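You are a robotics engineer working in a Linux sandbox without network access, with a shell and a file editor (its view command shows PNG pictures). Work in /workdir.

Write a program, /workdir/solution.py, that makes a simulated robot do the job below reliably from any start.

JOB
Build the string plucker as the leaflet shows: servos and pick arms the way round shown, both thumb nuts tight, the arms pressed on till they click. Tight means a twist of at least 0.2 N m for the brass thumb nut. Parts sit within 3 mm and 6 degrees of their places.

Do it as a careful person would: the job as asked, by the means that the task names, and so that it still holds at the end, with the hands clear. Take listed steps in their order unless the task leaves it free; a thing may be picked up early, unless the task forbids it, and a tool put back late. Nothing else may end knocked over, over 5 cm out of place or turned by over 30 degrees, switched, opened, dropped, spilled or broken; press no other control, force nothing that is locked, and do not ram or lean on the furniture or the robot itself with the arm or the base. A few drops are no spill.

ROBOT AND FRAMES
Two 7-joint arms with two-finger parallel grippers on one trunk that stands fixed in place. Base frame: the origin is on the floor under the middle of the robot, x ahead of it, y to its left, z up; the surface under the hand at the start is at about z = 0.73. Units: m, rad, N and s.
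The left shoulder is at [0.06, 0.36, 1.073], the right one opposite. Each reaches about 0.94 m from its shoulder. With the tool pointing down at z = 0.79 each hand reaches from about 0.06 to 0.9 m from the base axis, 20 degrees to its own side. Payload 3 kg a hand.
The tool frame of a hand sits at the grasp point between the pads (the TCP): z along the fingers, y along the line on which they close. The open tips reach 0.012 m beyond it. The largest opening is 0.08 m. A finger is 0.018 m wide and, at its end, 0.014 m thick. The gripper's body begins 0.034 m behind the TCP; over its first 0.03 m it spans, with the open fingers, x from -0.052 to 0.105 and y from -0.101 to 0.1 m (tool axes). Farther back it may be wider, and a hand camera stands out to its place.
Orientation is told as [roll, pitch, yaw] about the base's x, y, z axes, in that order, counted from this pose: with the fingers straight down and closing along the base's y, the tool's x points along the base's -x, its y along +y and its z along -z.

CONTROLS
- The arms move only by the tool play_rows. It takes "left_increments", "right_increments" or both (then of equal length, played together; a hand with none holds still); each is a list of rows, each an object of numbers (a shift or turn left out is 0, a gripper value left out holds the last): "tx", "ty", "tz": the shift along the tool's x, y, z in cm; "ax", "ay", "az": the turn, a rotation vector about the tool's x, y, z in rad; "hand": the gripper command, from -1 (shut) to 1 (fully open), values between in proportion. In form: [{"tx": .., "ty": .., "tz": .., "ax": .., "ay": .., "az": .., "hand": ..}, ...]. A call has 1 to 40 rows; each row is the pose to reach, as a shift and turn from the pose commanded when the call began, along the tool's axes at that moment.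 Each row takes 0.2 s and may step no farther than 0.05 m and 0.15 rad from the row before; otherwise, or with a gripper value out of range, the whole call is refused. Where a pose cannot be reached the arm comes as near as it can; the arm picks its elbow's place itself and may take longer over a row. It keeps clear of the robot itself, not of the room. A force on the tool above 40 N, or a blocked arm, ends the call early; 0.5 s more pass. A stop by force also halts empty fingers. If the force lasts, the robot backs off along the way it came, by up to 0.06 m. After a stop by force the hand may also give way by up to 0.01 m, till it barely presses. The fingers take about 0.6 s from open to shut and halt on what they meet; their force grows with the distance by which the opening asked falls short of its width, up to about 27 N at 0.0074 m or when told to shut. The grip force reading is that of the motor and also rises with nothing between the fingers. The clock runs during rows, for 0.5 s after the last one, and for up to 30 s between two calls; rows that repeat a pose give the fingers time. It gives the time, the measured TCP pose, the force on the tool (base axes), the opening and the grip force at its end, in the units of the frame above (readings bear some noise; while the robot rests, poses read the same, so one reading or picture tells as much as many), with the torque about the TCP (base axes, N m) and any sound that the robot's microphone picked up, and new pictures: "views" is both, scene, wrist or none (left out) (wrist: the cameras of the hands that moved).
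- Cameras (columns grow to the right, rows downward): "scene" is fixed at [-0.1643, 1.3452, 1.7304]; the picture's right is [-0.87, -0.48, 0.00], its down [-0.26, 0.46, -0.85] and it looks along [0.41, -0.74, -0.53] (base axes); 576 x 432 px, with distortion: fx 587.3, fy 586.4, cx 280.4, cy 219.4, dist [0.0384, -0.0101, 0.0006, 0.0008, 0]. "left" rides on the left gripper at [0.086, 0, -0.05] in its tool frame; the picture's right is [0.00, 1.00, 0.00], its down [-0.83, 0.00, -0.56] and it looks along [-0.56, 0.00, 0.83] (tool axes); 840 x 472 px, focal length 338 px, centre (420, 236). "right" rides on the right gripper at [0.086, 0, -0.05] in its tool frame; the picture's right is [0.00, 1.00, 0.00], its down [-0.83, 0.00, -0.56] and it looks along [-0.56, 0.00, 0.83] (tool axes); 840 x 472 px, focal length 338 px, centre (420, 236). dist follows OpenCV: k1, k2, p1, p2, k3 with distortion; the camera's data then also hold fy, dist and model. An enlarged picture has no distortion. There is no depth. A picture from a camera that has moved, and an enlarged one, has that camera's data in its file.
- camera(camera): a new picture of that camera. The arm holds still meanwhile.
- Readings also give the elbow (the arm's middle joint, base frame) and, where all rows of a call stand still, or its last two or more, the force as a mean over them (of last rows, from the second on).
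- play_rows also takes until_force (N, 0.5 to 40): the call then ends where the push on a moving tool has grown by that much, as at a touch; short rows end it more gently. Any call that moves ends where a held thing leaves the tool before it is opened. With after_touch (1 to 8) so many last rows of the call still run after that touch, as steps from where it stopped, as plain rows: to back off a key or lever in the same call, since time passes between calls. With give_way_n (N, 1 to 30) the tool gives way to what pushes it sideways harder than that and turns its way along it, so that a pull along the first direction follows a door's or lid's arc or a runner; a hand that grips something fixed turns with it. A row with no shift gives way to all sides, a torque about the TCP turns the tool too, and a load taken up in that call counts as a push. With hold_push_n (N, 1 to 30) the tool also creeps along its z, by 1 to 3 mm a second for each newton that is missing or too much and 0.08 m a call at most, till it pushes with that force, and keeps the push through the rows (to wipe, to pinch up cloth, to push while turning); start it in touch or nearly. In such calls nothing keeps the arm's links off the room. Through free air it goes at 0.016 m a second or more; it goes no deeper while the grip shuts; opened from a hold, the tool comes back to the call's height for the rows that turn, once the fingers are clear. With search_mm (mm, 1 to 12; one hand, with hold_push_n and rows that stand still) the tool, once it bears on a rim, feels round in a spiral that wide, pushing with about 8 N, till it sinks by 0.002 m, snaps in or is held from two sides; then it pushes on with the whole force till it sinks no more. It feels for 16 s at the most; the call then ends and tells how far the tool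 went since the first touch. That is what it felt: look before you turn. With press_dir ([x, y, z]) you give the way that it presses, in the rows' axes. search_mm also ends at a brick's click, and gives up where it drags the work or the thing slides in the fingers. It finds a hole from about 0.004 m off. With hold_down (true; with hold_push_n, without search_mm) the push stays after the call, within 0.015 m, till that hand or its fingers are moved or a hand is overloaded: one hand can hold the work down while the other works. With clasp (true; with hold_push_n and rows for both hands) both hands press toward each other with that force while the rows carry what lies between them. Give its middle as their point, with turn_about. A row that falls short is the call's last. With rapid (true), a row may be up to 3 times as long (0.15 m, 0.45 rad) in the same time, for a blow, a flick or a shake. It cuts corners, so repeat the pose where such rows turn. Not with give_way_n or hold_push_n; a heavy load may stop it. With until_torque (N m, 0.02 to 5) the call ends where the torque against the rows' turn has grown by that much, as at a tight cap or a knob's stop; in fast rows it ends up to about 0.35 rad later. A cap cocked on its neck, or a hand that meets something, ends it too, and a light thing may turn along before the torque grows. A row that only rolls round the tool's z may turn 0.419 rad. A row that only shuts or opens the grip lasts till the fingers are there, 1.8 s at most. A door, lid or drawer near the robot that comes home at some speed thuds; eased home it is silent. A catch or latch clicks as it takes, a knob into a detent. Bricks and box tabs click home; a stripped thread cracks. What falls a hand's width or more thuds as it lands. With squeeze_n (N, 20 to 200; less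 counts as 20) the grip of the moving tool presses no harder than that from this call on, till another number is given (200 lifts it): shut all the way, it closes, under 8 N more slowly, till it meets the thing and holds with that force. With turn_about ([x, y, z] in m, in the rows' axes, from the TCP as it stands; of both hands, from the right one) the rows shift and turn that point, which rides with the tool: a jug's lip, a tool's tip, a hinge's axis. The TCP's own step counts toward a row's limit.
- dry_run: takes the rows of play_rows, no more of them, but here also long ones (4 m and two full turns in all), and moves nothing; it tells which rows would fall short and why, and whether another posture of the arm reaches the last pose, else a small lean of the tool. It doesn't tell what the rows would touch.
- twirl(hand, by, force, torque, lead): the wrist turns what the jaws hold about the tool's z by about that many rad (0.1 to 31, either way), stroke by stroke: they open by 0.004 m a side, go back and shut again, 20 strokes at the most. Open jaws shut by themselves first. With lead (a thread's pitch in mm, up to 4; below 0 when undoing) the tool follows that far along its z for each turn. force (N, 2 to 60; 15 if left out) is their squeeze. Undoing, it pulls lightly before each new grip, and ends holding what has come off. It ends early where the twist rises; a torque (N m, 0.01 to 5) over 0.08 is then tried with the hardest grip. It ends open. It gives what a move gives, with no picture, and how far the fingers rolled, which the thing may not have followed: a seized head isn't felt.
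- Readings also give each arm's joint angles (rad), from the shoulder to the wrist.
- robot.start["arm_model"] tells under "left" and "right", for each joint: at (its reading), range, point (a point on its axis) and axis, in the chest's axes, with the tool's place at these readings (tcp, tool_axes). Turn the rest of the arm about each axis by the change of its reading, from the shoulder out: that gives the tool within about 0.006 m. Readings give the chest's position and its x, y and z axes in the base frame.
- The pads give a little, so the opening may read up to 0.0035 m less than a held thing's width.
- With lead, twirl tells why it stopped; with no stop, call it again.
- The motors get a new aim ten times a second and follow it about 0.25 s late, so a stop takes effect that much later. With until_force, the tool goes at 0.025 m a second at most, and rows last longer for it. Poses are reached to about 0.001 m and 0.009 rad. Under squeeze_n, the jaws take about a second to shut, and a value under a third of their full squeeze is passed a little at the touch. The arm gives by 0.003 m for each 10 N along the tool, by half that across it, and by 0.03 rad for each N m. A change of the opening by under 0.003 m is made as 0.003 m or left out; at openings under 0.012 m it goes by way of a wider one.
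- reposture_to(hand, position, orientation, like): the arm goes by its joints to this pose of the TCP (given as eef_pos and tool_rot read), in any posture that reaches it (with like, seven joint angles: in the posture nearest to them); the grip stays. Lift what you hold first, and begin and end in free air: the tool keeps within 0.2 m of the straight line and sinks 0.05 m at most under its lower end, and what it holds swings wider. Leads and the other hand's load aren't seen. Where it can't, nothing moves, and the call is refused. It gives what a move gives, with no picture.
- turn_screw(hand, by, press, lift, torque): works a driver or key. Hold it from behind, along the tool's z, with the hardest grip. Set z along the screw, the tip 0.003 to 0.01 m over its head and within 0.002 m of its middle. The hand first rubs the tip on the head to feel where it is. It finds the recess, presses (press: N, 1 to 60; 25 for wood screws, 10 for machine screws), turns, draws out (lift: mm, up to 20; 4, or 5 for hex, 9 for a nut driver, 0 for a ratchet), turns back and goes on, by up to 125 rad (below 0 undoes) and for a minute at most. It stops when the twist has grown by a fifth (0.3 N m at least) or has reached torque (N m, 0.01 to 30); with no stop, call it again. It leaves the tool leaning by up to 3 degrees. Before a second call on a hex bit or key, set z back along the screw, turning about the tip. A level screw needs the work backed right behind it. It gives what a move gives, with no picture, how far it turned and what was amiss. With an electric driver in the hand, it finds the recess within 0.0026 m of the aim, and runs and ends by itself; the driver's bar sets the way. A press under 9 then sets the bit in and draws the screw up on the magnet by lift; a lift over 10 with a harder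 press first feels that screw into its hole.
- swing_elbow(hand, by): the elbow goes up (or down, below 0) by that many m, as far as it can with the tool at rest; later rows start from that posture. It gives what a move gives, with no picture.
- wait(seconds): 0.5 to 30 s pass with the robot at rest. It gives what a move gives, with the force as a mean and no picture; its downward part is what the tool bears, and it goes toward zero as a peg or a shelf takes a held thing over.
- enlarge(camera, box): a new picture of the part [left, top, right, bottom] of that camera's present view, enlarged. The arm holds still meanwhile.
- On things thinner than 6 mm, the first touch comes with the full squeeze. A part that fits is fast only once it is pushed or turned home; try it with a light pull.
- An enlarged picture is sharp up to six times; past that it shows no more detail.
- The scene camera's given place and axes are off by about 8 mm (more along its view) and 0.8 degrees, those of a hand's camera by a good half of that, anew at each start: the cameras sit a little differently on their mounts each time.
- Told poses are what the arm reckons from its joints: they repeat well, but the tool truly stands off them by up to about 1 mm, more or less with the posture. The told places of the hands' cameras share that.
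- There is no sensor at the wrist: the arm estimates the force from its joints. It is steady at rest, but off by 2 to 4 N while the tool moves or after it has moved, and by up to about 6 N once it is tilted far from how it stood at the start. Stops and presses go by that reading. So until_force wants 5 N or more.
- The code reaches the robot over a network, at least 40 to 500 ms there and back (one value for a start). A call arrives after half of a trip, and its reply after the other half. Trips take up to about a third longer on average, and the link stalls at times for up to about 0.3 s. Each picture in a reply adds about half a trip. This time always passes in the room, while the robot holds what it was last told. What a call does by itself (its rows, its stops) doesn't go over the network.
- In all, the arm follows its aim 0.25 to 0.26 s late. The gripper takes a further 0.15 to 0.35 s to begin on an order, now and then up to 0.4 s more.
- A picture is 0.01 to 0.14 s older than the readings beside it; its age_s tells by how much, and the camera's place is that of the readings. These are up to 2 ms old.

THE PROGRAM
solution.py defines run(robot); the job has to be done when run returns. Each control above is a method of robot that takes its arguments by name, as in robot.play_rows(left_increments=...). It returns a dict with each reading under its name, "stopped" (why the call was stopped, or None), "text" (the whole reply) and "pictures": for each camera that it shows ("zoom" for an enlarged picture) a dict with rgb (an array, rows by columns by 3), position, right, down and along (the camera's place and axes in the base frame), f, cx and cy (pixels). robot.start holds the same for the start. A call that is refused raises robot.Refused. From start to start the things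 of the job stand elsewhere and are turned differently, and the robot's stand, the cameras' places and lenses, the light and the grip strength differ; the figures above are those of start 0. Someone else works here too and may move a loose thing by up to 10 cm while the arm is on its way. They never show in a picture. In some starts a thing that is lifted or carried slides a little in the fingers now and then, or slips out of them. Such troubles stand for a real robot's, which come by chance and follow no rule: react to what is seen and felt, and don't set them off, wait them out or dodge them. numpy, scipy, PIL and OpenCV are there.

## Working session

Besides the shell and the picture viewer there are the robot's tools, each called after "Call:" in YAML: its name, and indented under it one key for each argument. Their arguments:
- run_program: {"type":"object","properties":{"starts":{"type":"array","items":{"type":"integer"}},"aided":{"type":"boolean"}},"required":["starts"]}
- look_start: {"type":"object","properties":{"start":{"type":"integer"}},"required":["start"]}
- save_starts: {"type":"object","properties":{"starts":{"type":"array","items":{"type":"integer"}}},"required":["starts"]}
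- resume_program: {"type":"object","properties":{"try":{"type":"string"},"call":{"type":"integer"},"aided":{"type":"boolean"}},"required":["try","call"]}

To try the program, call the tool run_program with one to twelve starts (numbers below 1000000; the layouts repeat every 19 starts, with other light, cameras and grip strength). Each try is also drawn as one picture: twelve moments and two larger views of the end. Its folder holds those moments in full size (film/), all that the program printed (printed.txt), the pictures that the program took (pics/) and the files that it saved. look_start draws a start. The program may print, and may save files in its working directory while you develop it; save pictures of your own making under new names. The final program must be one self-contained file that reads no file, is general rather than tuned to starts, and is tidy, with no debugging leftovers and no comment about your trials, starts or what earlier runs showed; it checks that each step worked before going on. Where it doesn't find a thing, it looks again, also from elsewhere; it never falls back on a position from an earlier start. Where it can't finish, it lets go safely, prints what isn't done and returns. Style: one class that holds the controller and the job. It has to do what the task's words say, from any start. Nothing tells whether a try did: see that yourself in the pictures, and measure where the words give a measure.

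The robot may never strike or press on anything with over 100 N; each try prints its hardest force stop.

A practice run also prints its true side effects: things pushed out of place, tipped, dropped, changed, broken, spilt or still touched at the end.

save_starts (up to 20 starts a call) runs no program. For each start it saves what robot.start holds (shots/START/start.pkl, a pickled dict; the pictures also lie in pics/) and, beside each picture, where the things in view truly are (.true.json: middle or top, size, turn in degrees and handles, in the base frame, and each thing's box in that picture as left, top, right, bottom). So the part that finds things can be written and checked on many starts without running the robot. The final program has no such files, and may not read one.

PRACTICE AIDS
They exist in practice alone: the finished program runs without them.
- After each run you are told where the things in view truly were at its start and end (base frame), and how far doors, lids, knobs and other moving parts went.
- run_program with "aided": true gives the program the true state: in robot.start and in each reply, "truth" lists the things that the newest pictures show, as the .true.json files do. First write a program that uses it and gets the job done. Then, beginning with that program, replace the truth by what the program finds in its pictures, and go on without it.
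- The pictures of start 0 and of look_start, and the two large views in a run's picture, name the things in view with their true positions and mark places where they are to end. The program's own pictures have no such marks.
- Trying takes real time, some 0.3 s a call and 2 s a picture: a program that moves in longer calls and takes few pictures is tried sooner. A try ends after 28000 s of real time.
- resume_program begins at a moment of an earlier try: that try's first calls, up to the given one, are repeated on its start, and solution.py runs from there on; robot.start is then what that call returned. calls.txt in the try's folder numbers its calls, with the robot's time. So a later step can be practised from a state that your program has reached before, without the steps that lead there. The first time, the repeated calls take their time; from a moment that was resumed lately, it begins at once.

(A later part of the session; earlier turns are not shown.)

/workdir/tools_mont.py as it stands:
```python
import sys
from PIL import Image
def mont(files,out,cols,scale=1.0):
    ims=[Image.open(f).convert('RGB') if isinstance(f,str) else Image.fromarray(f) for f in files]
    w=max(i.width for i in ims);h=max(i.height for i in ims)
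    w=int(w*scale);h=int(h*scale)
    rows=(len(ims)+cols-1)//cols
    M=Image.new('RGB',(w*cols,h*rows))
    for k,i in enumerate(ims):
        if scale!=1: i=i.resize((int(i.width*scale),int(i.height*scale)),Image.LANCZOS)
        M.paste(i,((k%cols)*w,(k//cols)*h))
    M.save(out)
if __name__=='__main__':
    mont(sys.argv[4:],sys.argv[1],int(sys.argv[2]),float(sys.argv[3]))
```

View /workdir/v/scenes.png

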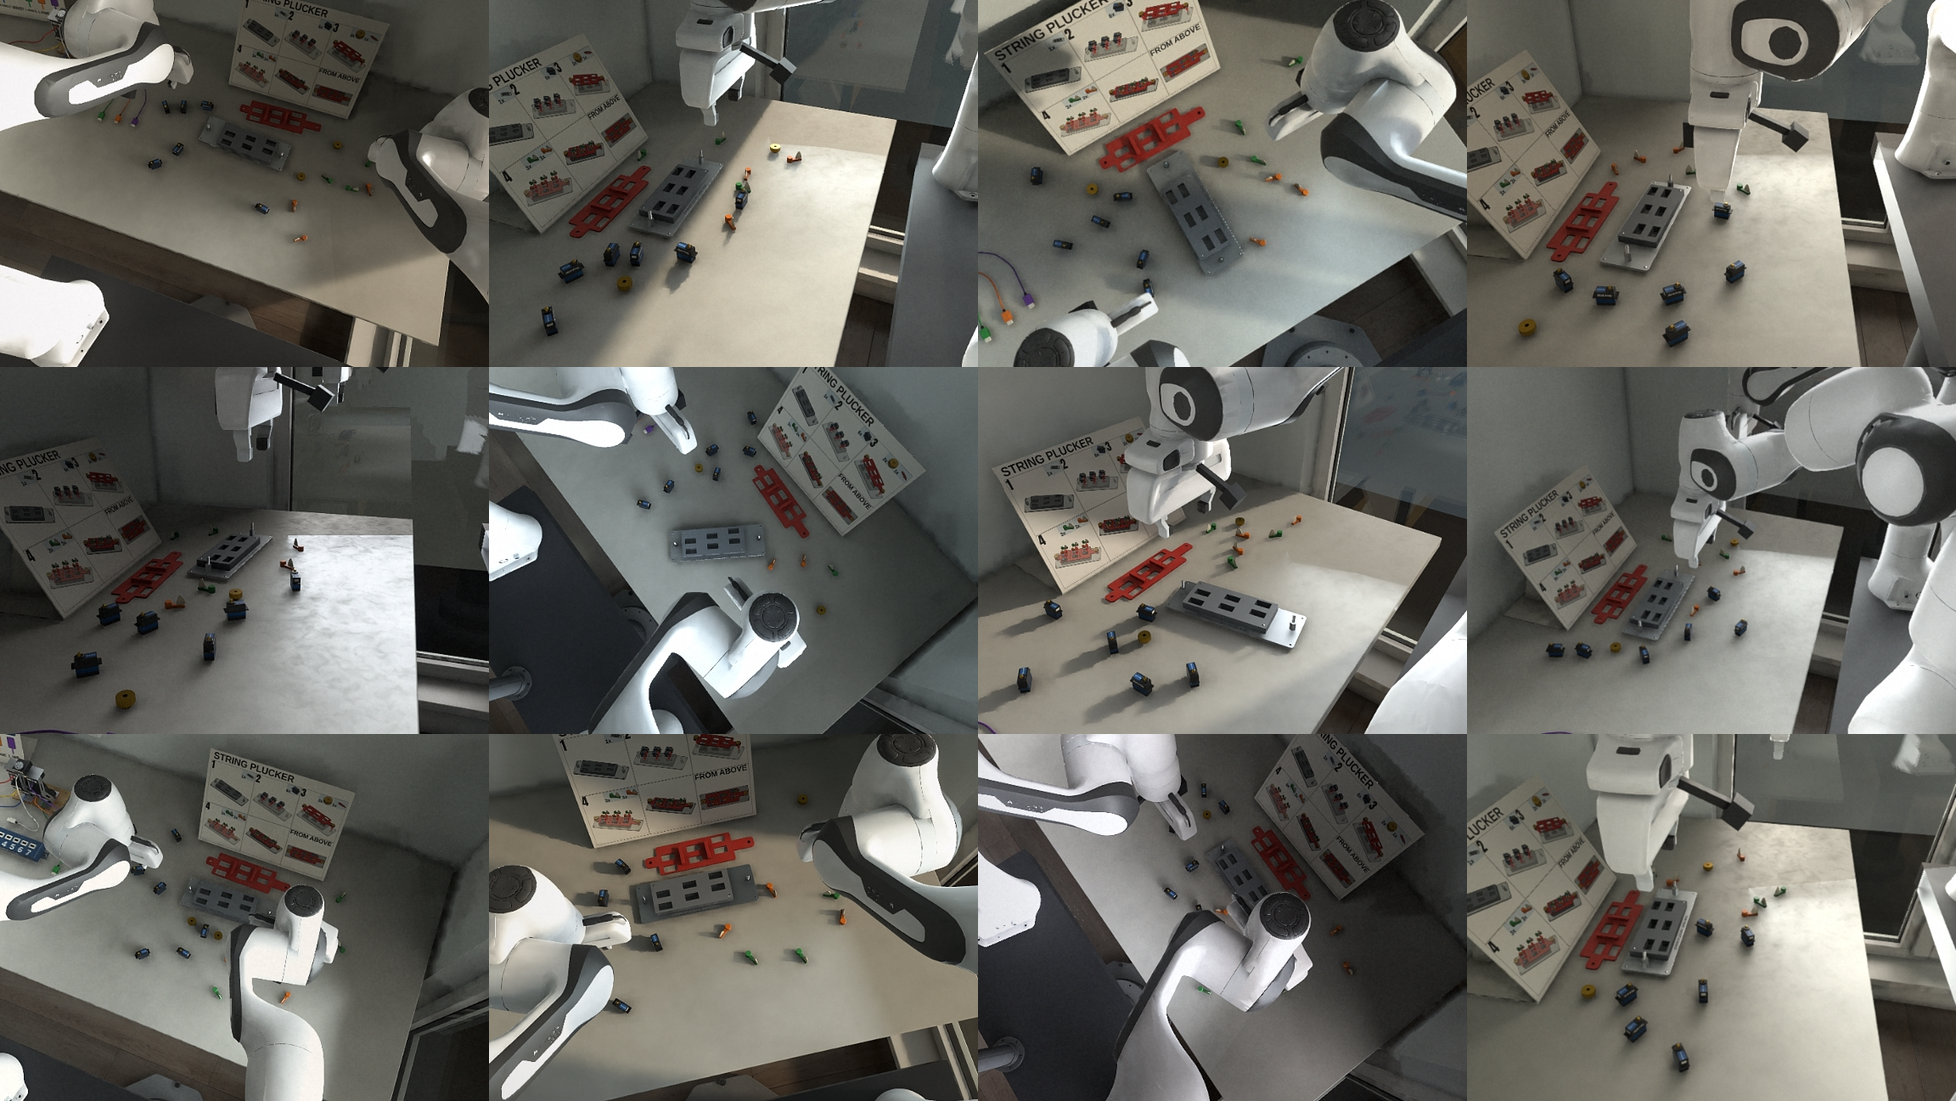

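```bash
cd /workdir; cat > base.py <<'E'
import numpy as np, cv2, pickle, time
from scipy.spatial.transform import Rotation as Rot
from PIL import Image
R0=np.diag([-1.,1.,-1.])
def Rz(a): return Rot.from_euler('z',a).as_matrix()
def tool(yaw,pitch=0.,roll=0.): return Rot.from_euler('xyz',[roll,pitch,yaw]).as_matrix()@R0
class B:
    def __init__(s,robot):
        s.r=robot; s.last=robot.start; s.cmd={}; s.n=0
        for h in ('left','right'): s.sync(h)
    def pose(s,h):
        return np.array(s.last[h+'_eef_pos']), Rot.from_euler('xyz',s.last[h+'_tool_rot']).as_matrix()@R0
    def sync(s,h): s.cmd[h]=s.pose(h)
    def rows(s,h,poses,hand=None):
        p0,Q0=s.cmd[h]; out=[]
        for p,Q in poses:
            t=Q0.T@(p-p0)*100; a=Rot.from_matrix(Q0.T@Q).as_rotvec()
            d=dict(tx=t[0],ty=t[1],tz=t[2],ax=a[0],ay=a[1],az=a[2]); d={k:float(v) for k,v in d.items()}
            if hand is not None: d['hand']=hand
            out.append(d)
        return out
    def move(s,h,p,Q=None,hand=None,step=0.04,hold=0,**kw):
        p0,Q0=s.cmd[h]; p=np.array(p,float); Q=Q0 if Q is None else Q
        rv=Rot.from_matrix(Q0.T@Q).as_rotvec()
        n=max(1,int(np.ceil(max(np.linalg.norm(p-p0)/step,np.linalg.norm(rv)/0.14))))
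        poses=[(p0+(p-p0)*k/n,Q0@Rot.from_rotvec(rv*k/n).as_matrix()) for k in range(1,n+1)]+[(p,Q)]*hold
        while poses:
            c,poses=poses[:40],poses[40:]
            s.last=s.r.play_rows(**{h+'_increments':s.rows(h,c,hand)},**kw)
            s.cmd[h]=c[-1]
            if s.last['stopped']:
                print('STOP',s.last['stopped']); s.sync(h); break
        return s.last
    def save(s,res,name):
        for k,v in res['pictures'].items():
            pickle.dump(dict(v,truth=res.get('truth'),read={a:b for a,b in s.last.items() if a.startswith(('left','right'))}),open(f'{name}.pkl','wb'))
            Image.fromarray(v['rgb']).save(f'{name}.png')
            return v
    def cam(s,h,name): return s.save(s.r.camera(camera=h),name)
    def zoom(s,h,box,name): return s.save(s.r.enlarge(camera=h,box=[int(b) for b in box]),name)
def proj(c,P):
    d=np.asarray(P)-c['position']; z=d@c['along']
    return np.stack([c['cx']+c['f']*(d@c['right'])/z,c['cy']+c['f']*(d@c['down'])/z],-1)
E
cat > e1.py <<'E'
def run(robot):
    b=B(robot)
    print(robot.start.keys()); print(robot.start.get('truth'))
    b.zoom('scene',[80,110,230,260],'leaf_scene')
    b.move('right',[0.45,-0.35,1.05],tool(0))
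    r=b.move('left',[0.72,0.13,0.98],tool(0,-0.35)); print(r['text'])
    c=b.cam('left','leaf')
    r=robot.enlarge(camera='left',box=[210,118,630,354]); print(r['text']); print({k:(v if k!='rgb' else v.shape) for k,v in r['pictures']['zoom'].items()})
    b.save(r,'leaf_z')
    for i,x in enumerate([170,330,490]):
        for j,y in enumerate([60,200]):
            b.zoom('left',[x,y,x+190,y+170],f'leaf_{i}{j}')
    r=b.move('left',[0.62,0.105,0.90],tool(0.12,0.3)); print(r['text'])
    c=b.cam('left','frame')
    u=proj(c,[0.645,0.105,0.75])
    b.zoom('left',[u[0]-300,u[1]-130,u[0],u[1]+130],'frame_a')
    b.zoom('left',[u[0],u[1]-130,u[0]+300,u[1]+130],'frame_b')
E
cat base.py e1.py > solution.py
```

```text
(no output)
```

Call:
run_program:
  starts: [0]
  aided: true

```text
start 0: the program ran to its end; ended at 14 s after 15 calls; force stops 0; side effects: none; picture: runs/002_start0/film.png
truly, at the start (base frame, m): plucker frame middle [0.645, 0.105, 0.753], turned -83.0 degrees; clamp plate middle [0.775, 0.11, 0.737], turned -90.0 degrees; mini servo middle [0.516, 0.178, 0.749], turned -1.0 degrees; mini servo middle [0.511, 0.398, 0.749], turned 42.0 degrees; mini servo middle [0.439, 0.143, 0.749], turned 69.0 degrees; mini servo middle [0.782, 0.307, 0.749], turned -139.0 degrees; mini servo middle [0.6, 0.351, 0.749], turned 83.0 degrees; mini servo middle [0.678, 0.441, 0.749], turned 127.0 degrees; pick arm middle [0.529, -0.128, 0.743], turned 66.0 degrees; pick arm middle [0.704, -0.117, 0.743], turned 108.0 degrees; pick arm middle [0.61, -0.109, 0.743], turned -137.0 degrees; pick arm middle [0.795, -0.077, 0.743], turned 65.0 degrees; pick arm middle [0.44, 0.074, 0.743], turned 98.0 degrees; pick arm middle [0.781,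 -0.21, 0.743], turned -73.0 degrees; brass thumb nut middle [0.507, 0.082, 0.737], turned 149.0 degrees; brass thumb nut middle [0.67, -0.273, 0.737], turned -21.0 degrees
truly, at the end (base frame, m): plucker frame middle [0.645, 0.105, 0.753], turned -83.0 degrees; clamp plate middle [0.775, 0.11, 0.737], turned -90.0 degrees; mini servo middle [0.516, 0.178, 0.749], turned -1.0 degrees; mini servo middle [0.511, 0.398, 0.749], turned 42.0 degrees; mini servo middle [0.439, 0.143, 0.749], turned 69.0 degrees; mini servo middle [0.782, 0.307, 0.749], turned -139.0 degrees; mini servo middle [0.6, 0.351, 0.749], turned 83.0 degrees; mini servo middle [0.678, 0.441, 0.749], turned 127.0 degrees; pick arm middle [0.529, -0.128, 0.743], turned 66.0 degrees; pick arm middle [0.704, -0.117, 0.743], turned 108.0 degrees; pick arm middle [0.61, -0.109, 0.743], turned -137.0 degrees; pick arm middle [0.795, -0.077, 0.743], turned 65.0 degrees; pick arm middle [0.44, 0.074, 0.743], turned 98.0 degrees; pick arm middle [0.781, -0.21, 0.743], turned -73.0 degrees; brass thumb nut middle [0.507, 0.082, 0.737], turned 149.0 degrees; brass thumb nut middle [0.67, -0.273, 0.737], turned -21.0 degrees
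top_z': [0.73, 0.756]}, {'name': 'pick arm', 'centre': [0.44, 0.074, 0.743], 'size': [0.038, 0.014, 0.026], 'yaw': 98.0, 'tilt': 0, 'foot_top_z': [0.73, 0.756]}, {'name': 'pick arm', 'centre': [0.781, -0.21, 0.743], 'size': [0.038, 0.014, 0.026], 'yaw': -73.0, 'tilt': 0, 'foot_top_z': [0.73, 0.756]}, {'name': 'brass thumb nut', 'centre': [0.507, 0.082, 0.737], 'size': [0.026, 0.026, 0.015], 'yaw': 149.0, 'tilt': 0, 'foot_top_z': [0.73, 0.745]}, {'name': 'brass thumb nut', 'centre': [0.67, -0.273, 0.737], 'size': [0.026, 0.026, 0.015], 'yaw': -21.0, 'tilt': 0, 'foot_top_z': [0.73, 0.745]}]
time_s: 5.7
left_eef_pos: [0.7196, 0.1289, 0.98]
left_tool_rot: [0.0, -0.344, -0.002]
left_wrist_force: [-1.1, 0.3, -0.1]
left_wrist_torque: [-0.02, -0.12, 0.04]
left_opening: 0.08
left_gripper_force: 0.0
left_joint angles: [0.213, 0.415, 0.147, 1.847, -0.314, 0.578, 0.571]
left_elbow: [0.255, 0.306, 1.3289]
right_eef_pos: [0.4511, -0.3503, 1.0498]
right_tool_rot: [-0.002, -0.002, 0.0]
right_wrist_force: [1.3, 1.2, 1.4]
right_wrist_torque: [-0.01, 0.47, -0.2]
right_opening: 0.08
right_gripper_force: 0.1
right_joint angles: [0.063, -0.459, -0.035, 2.595, -0.019, 1.004, 0.042]
right_elbow: [-0.0062, -0.3669, 1.3931]
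left joints allow a turn about the tool's z of: [4.538, -2.269]
chest position: [-0.0001, -0.0001, 1.0728]
chest axes: [[1.0, -0.0001, -0.0001], [0.0001, 1.0, 0.0001], [0.0001, -0.0001, 1.0]]
2.00 times; it has an f, cx and cy of its own
{'position': array([0.6207, 0.1295, 0.9976]), 'right': array([ 0.0042,  1.    , -0.001 ]), 'down': array([ 0.5844, -0.0016,  0.8115]), 'along': array([ 0.8115, -0.0039, -0.5844]), 'f': 675.2, 'cx': 420.0, 'cy': 236.0, 'age_s': 0.024, 'rgb': (472, 840, 3)}
time_s: 12.1
left_eef_pos: [0.6197, 0.1042, 0.9003]
left_tool_rot: [0.0, 0.304, 0.115]
left_wrist_force: [-0.4, 0.2, 0.0]
left_wrist_torque: [-0.02, -0.03, -0.1]
left_opening: 0.08
left_gripper_force: 0.1
left_joint angles: [0.162, 0.562, 0.264, 1.71, 0.01, 1.15, 0.515]
left_elbow: [0.2891, 0.3011, 1.2979]
right_eef_pos: [0.4508, -0.3499, 1.05]
right_tool_rot: [-0.002, -0.002, 0.0]
right_wrist_force: [1.1, 0.9, 1.2]
right_wrist_torque: [0.05, 0.52, -0.26]
right_opening: 0.08
right_gripper_force: 0.0
right_joint angles: [0.063, -0.459, -0.035, 2.595, -0.019, 1.004, 0.042]
right_elbow: [-0.0062, -0.3669, 1.3931]
left joints allow a turn about the tool's z of: [4.712, -1.745]
chest position: [-0.0002, 0.0001, 1.0728]
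chest axes: [[1.0, 0.0, 0.0], [0.0, 1.0, 0.0], [0.0, 0.0, 1.0]]
```

```bash
cd /workdir; ls runs/* runs/002_start0/*; cat runs/002_start0/calls.txt
```

```text
runs/002_start0/calls.txt
runs/002_start0/film.png
runs/002_start0/frame.pkl
runs/002_start0/frame.png
runs/002_start0/frame_a.pkl
runs/002_start0/frame_a.png
runs/002_start0/frame_b.pkl
runs/002_start0/frame_b.png
runs/002_start0/leaf.pkl
runs/002_start0/leaf.png
runs/002_start0/leaf_00.pkl
runs/002_start0/leaf_00.png
runs/002_start0/leaf_01.pkl
runs/002_start0/leaf_01.png
runs/002_start0/leaf_10.pkl
runs/002_start0/leaf_10.png
runs/002_start0/leaf_11.pkl
runs/002_start0/leaf_11.png
runs/002_start0/leaf_20.pkl
runs/002_start0/leaf_20.png
runs/002_start0/leaf_21.pkl
runs/002_start0/leaf_21.png
runs/002_start0/leaf_scene.pkl
runs/002_start0/leaf_scene.png
runs/002_start0/leaf_z.pkl
runs/002_start0/leaf_z.png
runs/002_start0/printed.txt
runs/002_start0/solution.py

runs/002_start0:
calls.txt
film
film.png
frame.pkl
frame.png
frame_a.pkl
frame_a.png
frame_b.pkl
frame_b.png
leaf.pkl
leaf.png
leaf_00.pkl
leaf_00.png
leaf_01.pkl
leaf_01.png
leaf_10.pkl
leaf_10.png
leaf_11.pkl
leaf_11.png
leaf_20.pkl
leaf_20.png
leaf_21.pkl
leaf_21.png
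leaf_scene.pkl
leaf_scene.png
leaf_z.pkl
leaf_z.png
pics
printed.txt
solution.py

runs/002_start0/film:
00_0s.png
01_0s.png
02_6s.png
03_6s.png
04_6s.png
05_6s.png
06_12s.png
07_12s.png
08_12s.png
09_12s.png
10_14s.png
11_14s.png

runs/002_start0/pics:
000_left.json
000_left.png
000_right.json
000_right.png
000_scene.json
000_scene.png
001_zoom.json
001_zoom.png
005_left.json
005_left.png
006_zoom.json
006_zoom.png
007_zoom.json
007_zoom.png
008_zoom.json
008_zoom.png
009_zoom.json
009_zoom.png
010_zoom.json
010_zoom.png
011_zoom.json
011_zoom.png
012_zoom.json
012_zoom.png
015_left.json
015_left.png
016_zoom.json
016_zoom.png
017_zoom.json
017_zoom.png
1 0.1 s enlarge
2 3.3 s play_rows
3 5.7 s play_rows
4 5.9 s camera
5 6.5 s enlarge
6 7.0 s enlarge
7 7.6 s enlarge
8 8.3 s enlarge
9 8.8 s enlarge
10 9.3 s enlarge
11 9.9 s enlarge
12 12.1 s play_rows
13 12.3 s camera
14 12.8 s enlarge
15 13.4 s enlarge
```

View /workdir/runs/002_start0/film.png

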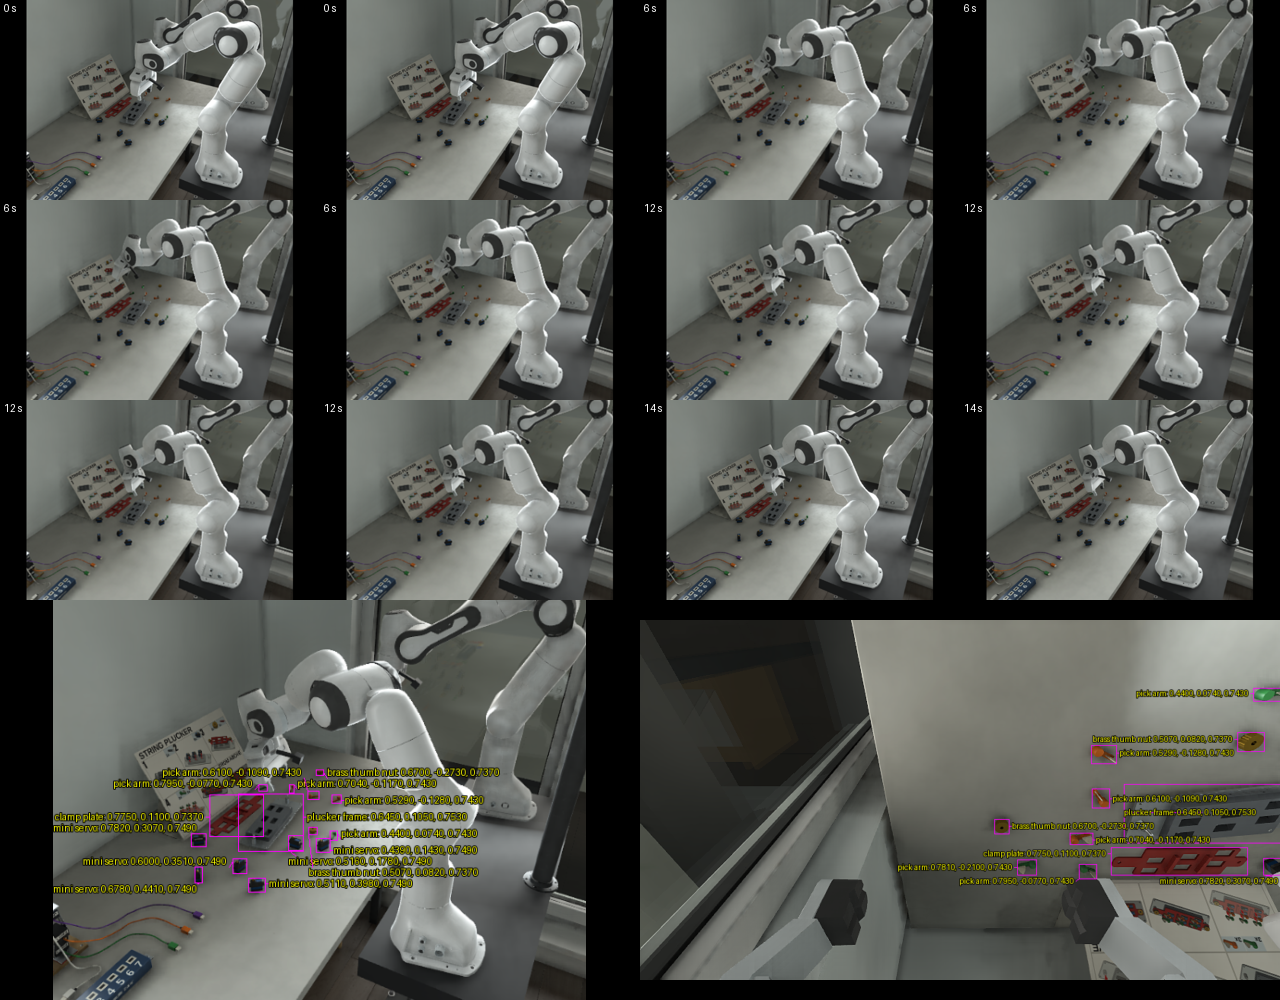

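```bash
cd /workdir; python3 - <<'E'
from PIL import Image
import numpy as np
from tools_mont import mont
d='runs/002_start0/'
f=lambda n:np.array(Image.open(d+n+'.png').rotate(180))
mont([f('leaf'),f('frame'),f('frame_b'),f('frame_a')],'v/a.png',2)
print(f('leaf_00').shape,f('frame_a').shape)
mont([f('leaf_21'),f('leaf_11'),f('leaf_01'),f('leaf_20'),f('leaf_10'),f('leaf_00')],'v/b.png',3)
E
```

```text
(472, 840, 3) (472, 840, 3)
```

View /workdir/v/a.png

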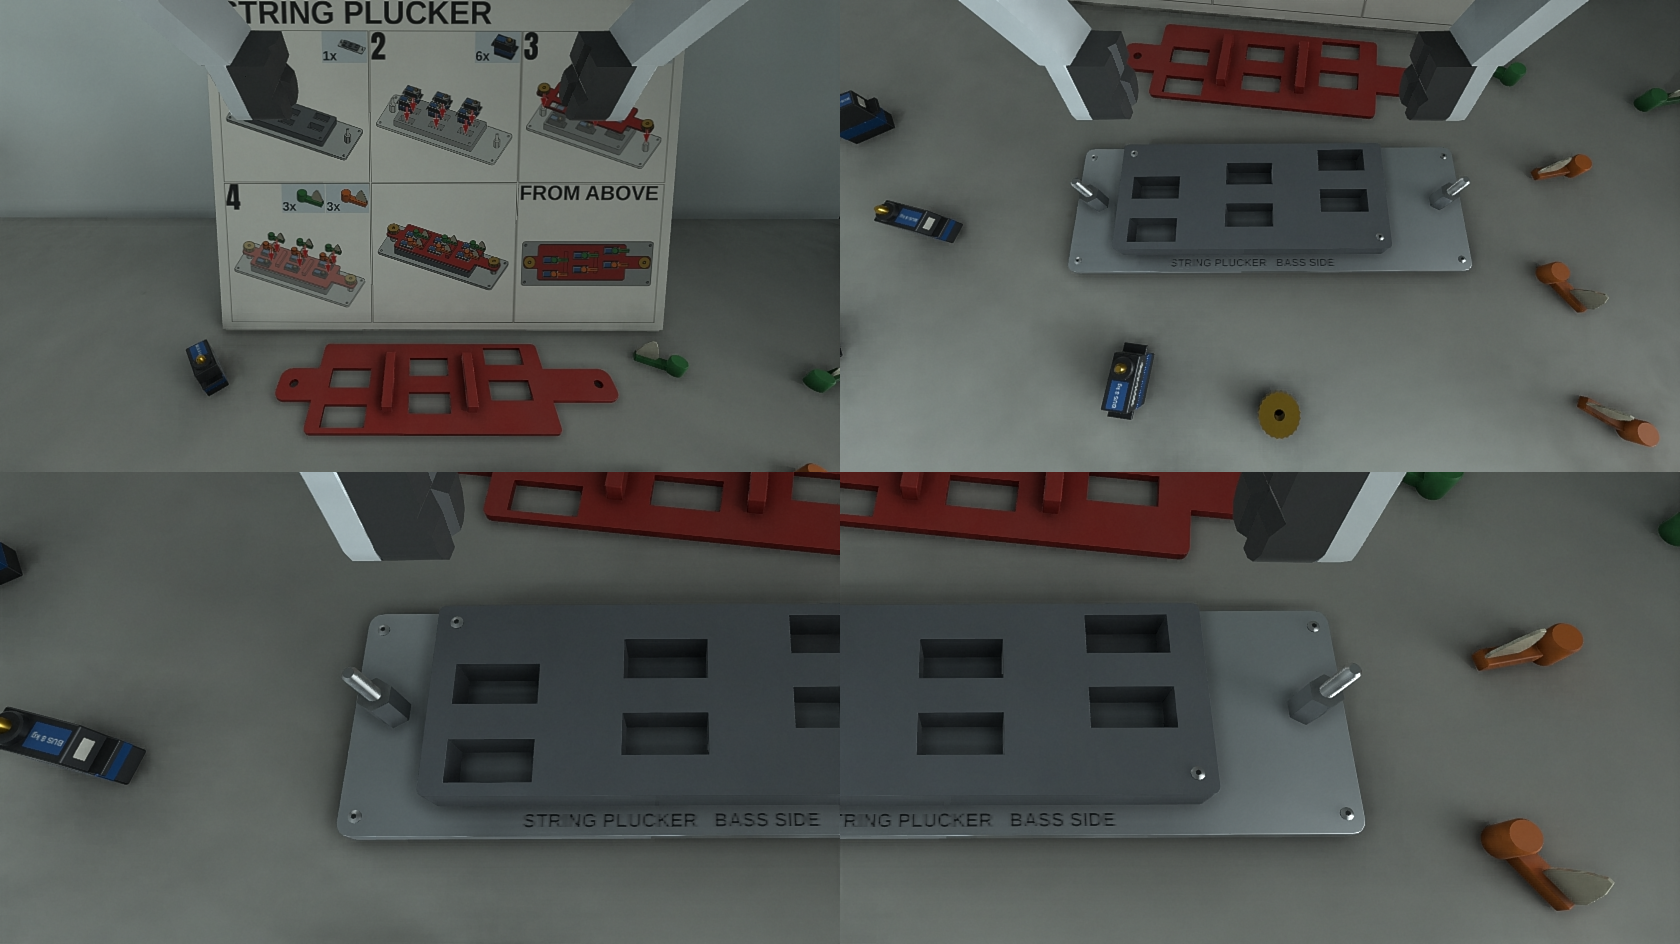

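View /workdir/v/b.png

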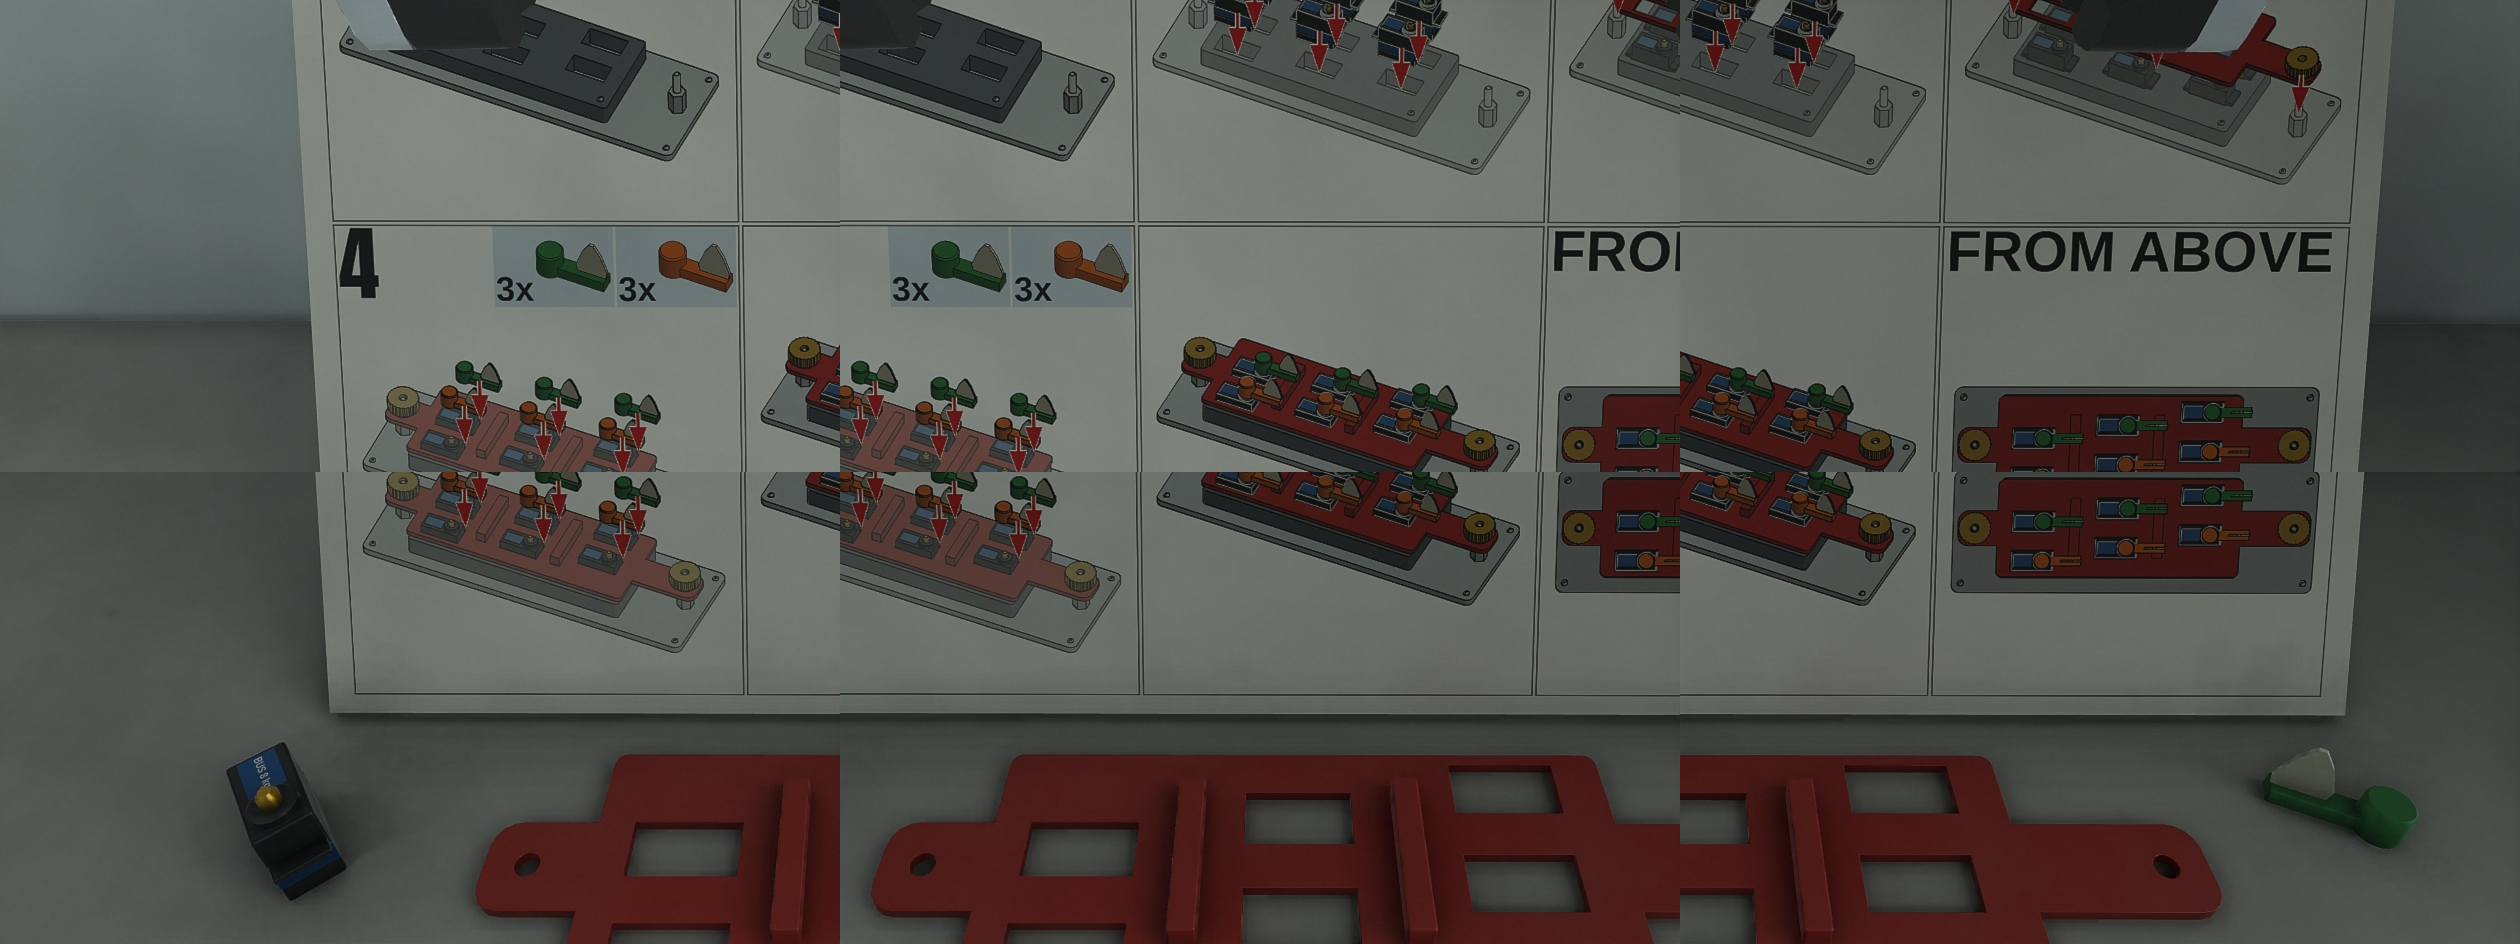

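```bash
cd /workdir; python3 - <<'E'
import json,pickle,numpy as np
np.set_printoptions(precision=3,suppress=True,linewidth=200)
for s in range(19):
    d=pickle.load(open(f'/workdir/shots/{s}/start.pkl','rb'))
    t=json.load(open(f'/workdir/shots/{s}/pics/000_scene.true.json'))['things']
    L=np.array(d['arm_model']['left']['point'][0]);R=np.array(d['arm_model']['right']['point'][0])
    print(s,L,R,d['pictures']['left']['f'],d['pictures']['right']['f'],d['pictures']['left']['rgb'].shape,d['pictures']['scene']['f'],'dist' in d['pictures']['left'])
    P=np.array([x['centre'] for x in t])
    print('  L',np.linalg.norm((P-L)[:,:2],axis=1)); print('  R',np.linalg.norm((P-R)[:,:2],axis=1))
E
python3 - <<'E'
import sys; sys.path.insert(0,'/workdir')
from PIL import Image
import numpy as np
from tools_mont import mont
mont([np.array(Image.open(f'/workdir/shots/{s}/pics/000_{h}.png').rotate(180)) for s in range(1,10) for h in ('left','right')],'/workdir/v/a.png',4,0.6)
mont([np.array(Image.open(f'/workdir/shots/{s}/pics/000_{h}.png').rotate(180)) for s in range(10,19) for h in ('left','right')],'/workdir/v/b.png',4,0.6)
E
```

```text
0 [0.06 0.36 0.  ] [ 0.06 -0.36  0.  ] 337.6 337.6 (472, 840, 3) 587.3 False
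  L [0.638 0.757 0.491 0.453 0.437 0.724 0.54  0.623 0.677 0.801 0.723 0.855 0.476 0.919 0.526 0.879]
  R [0.747 0.856 0.705 0.882 0.63  0.983 0.893 1.012 0.523 0.688 0.605 0.788 0.577 0.736 0.629 0.616]
1 [0.06 0.36 0.  ] [ 0.06 -0.36  0.  ] 337.6 337.6 (472, 840, 3) 407.1 False
  L [0.676 0.828 0.677 0.454 0.529 0.714 0.576 0.655 0.668 0.643 0.905 0.805 0.856 0.956 0.736 0.9  ]
  R [0.769 0.839 0.964 0.827 0.831 0.936 0.541 0.99  0.529 0.428 0.598 0.615 0.588 0.692 0.62  0.731]
2 [0.06 0.36 0.  ] [ 0.06 -0.36  0.  ] 337.6 337.6 (472, 840, 3) 544.9 False
  L [0.72  0.794 0.654 0.597 0.63  0.538 0.625 0.604 0.726 0.766 0.575 0.904 0.676 0.916 0.561 0.819]
  R [0.648 0.793 0.868 0.753 0.796 0.667 0.518 0.914 0.496 0.388 0.556 0.592 0.507 0.765 0.787 0.443]
3 [0.06 0.36 0.  ] [ 0.06 -0.36  0.  ] 337.6 337.6 (472, 840, 3) 546.8 False
  L [0.662 0.855 0.515 0.697 0.732 0.862 0.69  0.581 0.742 0.728 0.592 0.779 0.858 1.037 0.776 0.772]
  R [0.757 0.927 0.807 0.949 0.922 1.128 1.016 0.833 0.634 0.567 0.598 0.685 0.768 0.8   0.996 0.751]
4 [0.06 0.36 0.  ] [ 0.06 -0.36  0.  ] 337.6 337.6 (472, 840, 3) 539.4 False
  L [0.718 0.838 0.655 0.627 0.488 0.743 0.552 0.512 0.938 0.935 0.92  0.804 0.674 0.956 0.745 0.699]
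  R [0.723 0.846 0.869 0.572 0.654 0.921 0.774 0.817 0.728 0.784 0.632 0.593 0.49  0.604 0.998 0.555]
5 [0.06 0.36 0.  ] [ 0.06 -0.36  0.  ] 337.6 337.6 (472, 840, 3) 583.0 False
  L [0.832 0.876 0.609 0.799 0.585 0.739 0.61  0.719 0.73  0.7   0.782 0.999 1.037 0.728 0.652 0.66 ]
  R [0.72  0.904 0.629 0.994 0.876 1.053 0.784 0.939 0.874 0.609 0.563 0.788 0.883 0.801 1.029 0.756]
6 [0.06 0.36 0.  ] [ 0.06 -0.36  0.  ] 337.6 337.6 (472, 840, 3) 408.6 False
  L [0.606 0.814 0.76  0.636 0.819 0.652 0.48  0.391 0.869 0.777 0.808 0.715 0.871 0.957 0.59  0.936]
  R [0.565 0.768 0.881 0.78  0.998 0.859 0.723 0.668 0.643 0.577 0.394 0.455 0.48  0.68  0.794 0.572]
7 [0.06 0.36 0.  ] [ 0.06 -0.36  0.  ] 337.6 337.6 (472, 840, 3) 536.5 False
  L [0.509 0.732 0.592 0.568 0.401 0.452 0.738 0.633 0.792 0.851 0.729 0.781 0.678 0.844 0.542 0.856]
  R [0.632 0.819 0.817 0.885 0.757 0.847 1.011 1.041 0.628 0.521 0.624 0.546 0.629 0.719 0.824 0.656]
8 [0.06 0.36 0.  ] [ 0.06 -0.36  0.  ] 337.6 337.6 (472, 840, 3) 587.3 False
  L [0.74  0.845 0.695 0.543 0.595 0.589 0.771 0.717 0.662 0.784 0.864 0.88  1.032 1.053 0.669 0.937]
  R [0.656 0.764 0.509 0.473 0.727 0.605 0.924 0.861 0.569 0.438 0.578 0.503 0.711 0.62  0.786 0.499]
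9 [0.06 0.36 0.  ] [ 0.06 -0.36  0.  ] 337.6 337.6 (472, 840, 3) 578.8 False
  L [0.797 0.908 0.598 0.865 0.685 0.701 0.503 0.687 0.807 0.87  0.695 1.092 0.628 1.013 0.675 0.71 ]
  R [0.774 0.876 0.643 1.031 0.694 0.945 0.685 0.864 0.497 0.64  0.589 0.843 0.506 0.692 0.735 0.675]
10 [0.06 0.36 0.  ] [ 0.06 -0.36  0.  ] 337.6 337.6 (472, 840, 3) 547.4 False
  L [0.719 0.825 0.568 0.739 0.652 0.501 0.409 0.582 0.866 0.663 0.812 0.89  0.726 0.645 0.446 1.072]
  R [0.671 0.758 0.65  0.846 0.823 0.778 0.64  0.814 0.461 0.555 0.578 0.52  0.402 0.464 0.729 0.79 ]
11 [0.06 0.36 0.  ] [ 0.06 -0.36  0.  ] 337.6 337.6 (472, 840, 3) 443.6 False
  L [0.676 0.798 0.529 0.454 0.661 0.542 0.517 0.687 0.942 0.606 0.986 0.758 0.612 0.827 0.629 0.85 ]
  R [0.69  0.8   0.701 0.609 0.957 0.565 0.827 0.911 0.717 0.585 0.668 0.554 0.351 0.494 0.879 0.668]
12 [0.06 0.36 0.  ] [ 0.06 -0.36  0.  ] 337.6 337.6 (472, 840, 3) 502.6 False
  L [0.844 0.931 0.692 0.7   0.607 0.649 0.772 0.759 0.991 0.976 0.76  1.037 0.782 0.799 0.829 0.981]
  R [0.754 0.859 0.585 0.865 0.826 0.727 0.667 0.857 0.587 0.738 0.553 0.802 0.522 0.469 0.921 0.659]
13 [0.06 0.36 0.  ] [ 0.06 -0.36  0.  ] 337.6 337.6 (472, 840, 3) 476.7 False
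  L [0.592 0.763 0.562 0.554 0.762 0.786 0.537 0.441 0.868 0.981 0.791 0.735 0.611 0.804 0.547 0.631]
  R [0.663 1.064 0.785 0.874 0.936 1.138 0.922 0.724 0.842 0.835 0.664 0.617 0.839 0.773 0.979 0.531]
14 [0.06 0.36 0.  ] [ 0.06 -0.36  0.  ] 337.6 337.6 (472, 840, 3) 587.3 False
  L [0.679 0.822 0.487 0.432 0.573 0.609 0.464 0.56  1.038 0.896 0.73  0.899 0.658 0.717 0.763 0.933]
  R [0.685 0.765 0.657 0.544 0.911 0.581 0.776 0.794 0.77  0.673 0.419 0.589 0.539 0.358 0.863 0.664]
15 [0.06 0.36 0.  ] [ 0.06 -0.36  0.  ] 337.6 337.6 (472, 840, 3) 399.0 False
  L [0.759 0.883 0.442 0.624 0.655 0.572 0.795 0.743 0.701 0.723 1.001 1.038 0.562 0.907 0.642 0.939]
  R [0.782 0.87  0.645 0.752 0.616 0.84  0.985 0.933 0.674 0.529 0.763 0.843 0.723 0.677 0.862 0.745]
16 [0.06 0.36 0.  ] [ 0.06 -0.36  0.  ] 337.6 337.6 (472, 840, 3) 521.1 False
  L [0.706 0.842 0.621 0.544 0.704 0.584 0.569 0.647 0.924 0.831 0.561 0.861 0.607 0.634 0.722 1.021]
  R [0.646 0.739 0.855 0.768 0.882 0.904 0.73  0.927 0.616 0.554 0.603 0.479 0.48  0.556 0.839 0.738]
17 [0.06 0.36 0.  ] [ 0.06 -0.36  0.  ] 337.6 337.6 (472, 840, 3) 523.7 False
  L [0.695 0.805 0.555 0.75  0.653 0.73  0.497 0.449 0.588 0.845 0.759 0.642 0.791 0.707 0.526 0.881]
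  R [0.821 0.898 0.715 1.068 1.038 1.011 0.828 0.857 0.775 0.775 0.698 0.66  0.64  0.591 0.622 0.613]
18 [0.06 0.36 0.  ] [ 0.06 -0.36  0.  ] 337.6 337.6 (472, 840, 3) 444.8 False
  L [0.682 0.819 0.522 0.69  0.603 0.576 0.668 0.632 0.925 0.713 0.737 0.844 0.985 0.895 0.421 0.795]
  R [0.555 0.783 0.542 0.938 0.673 0.934 0.875 0.646 0.693 0.739 0.499 0.558 0.747 0.628 0.542 0.551]
```

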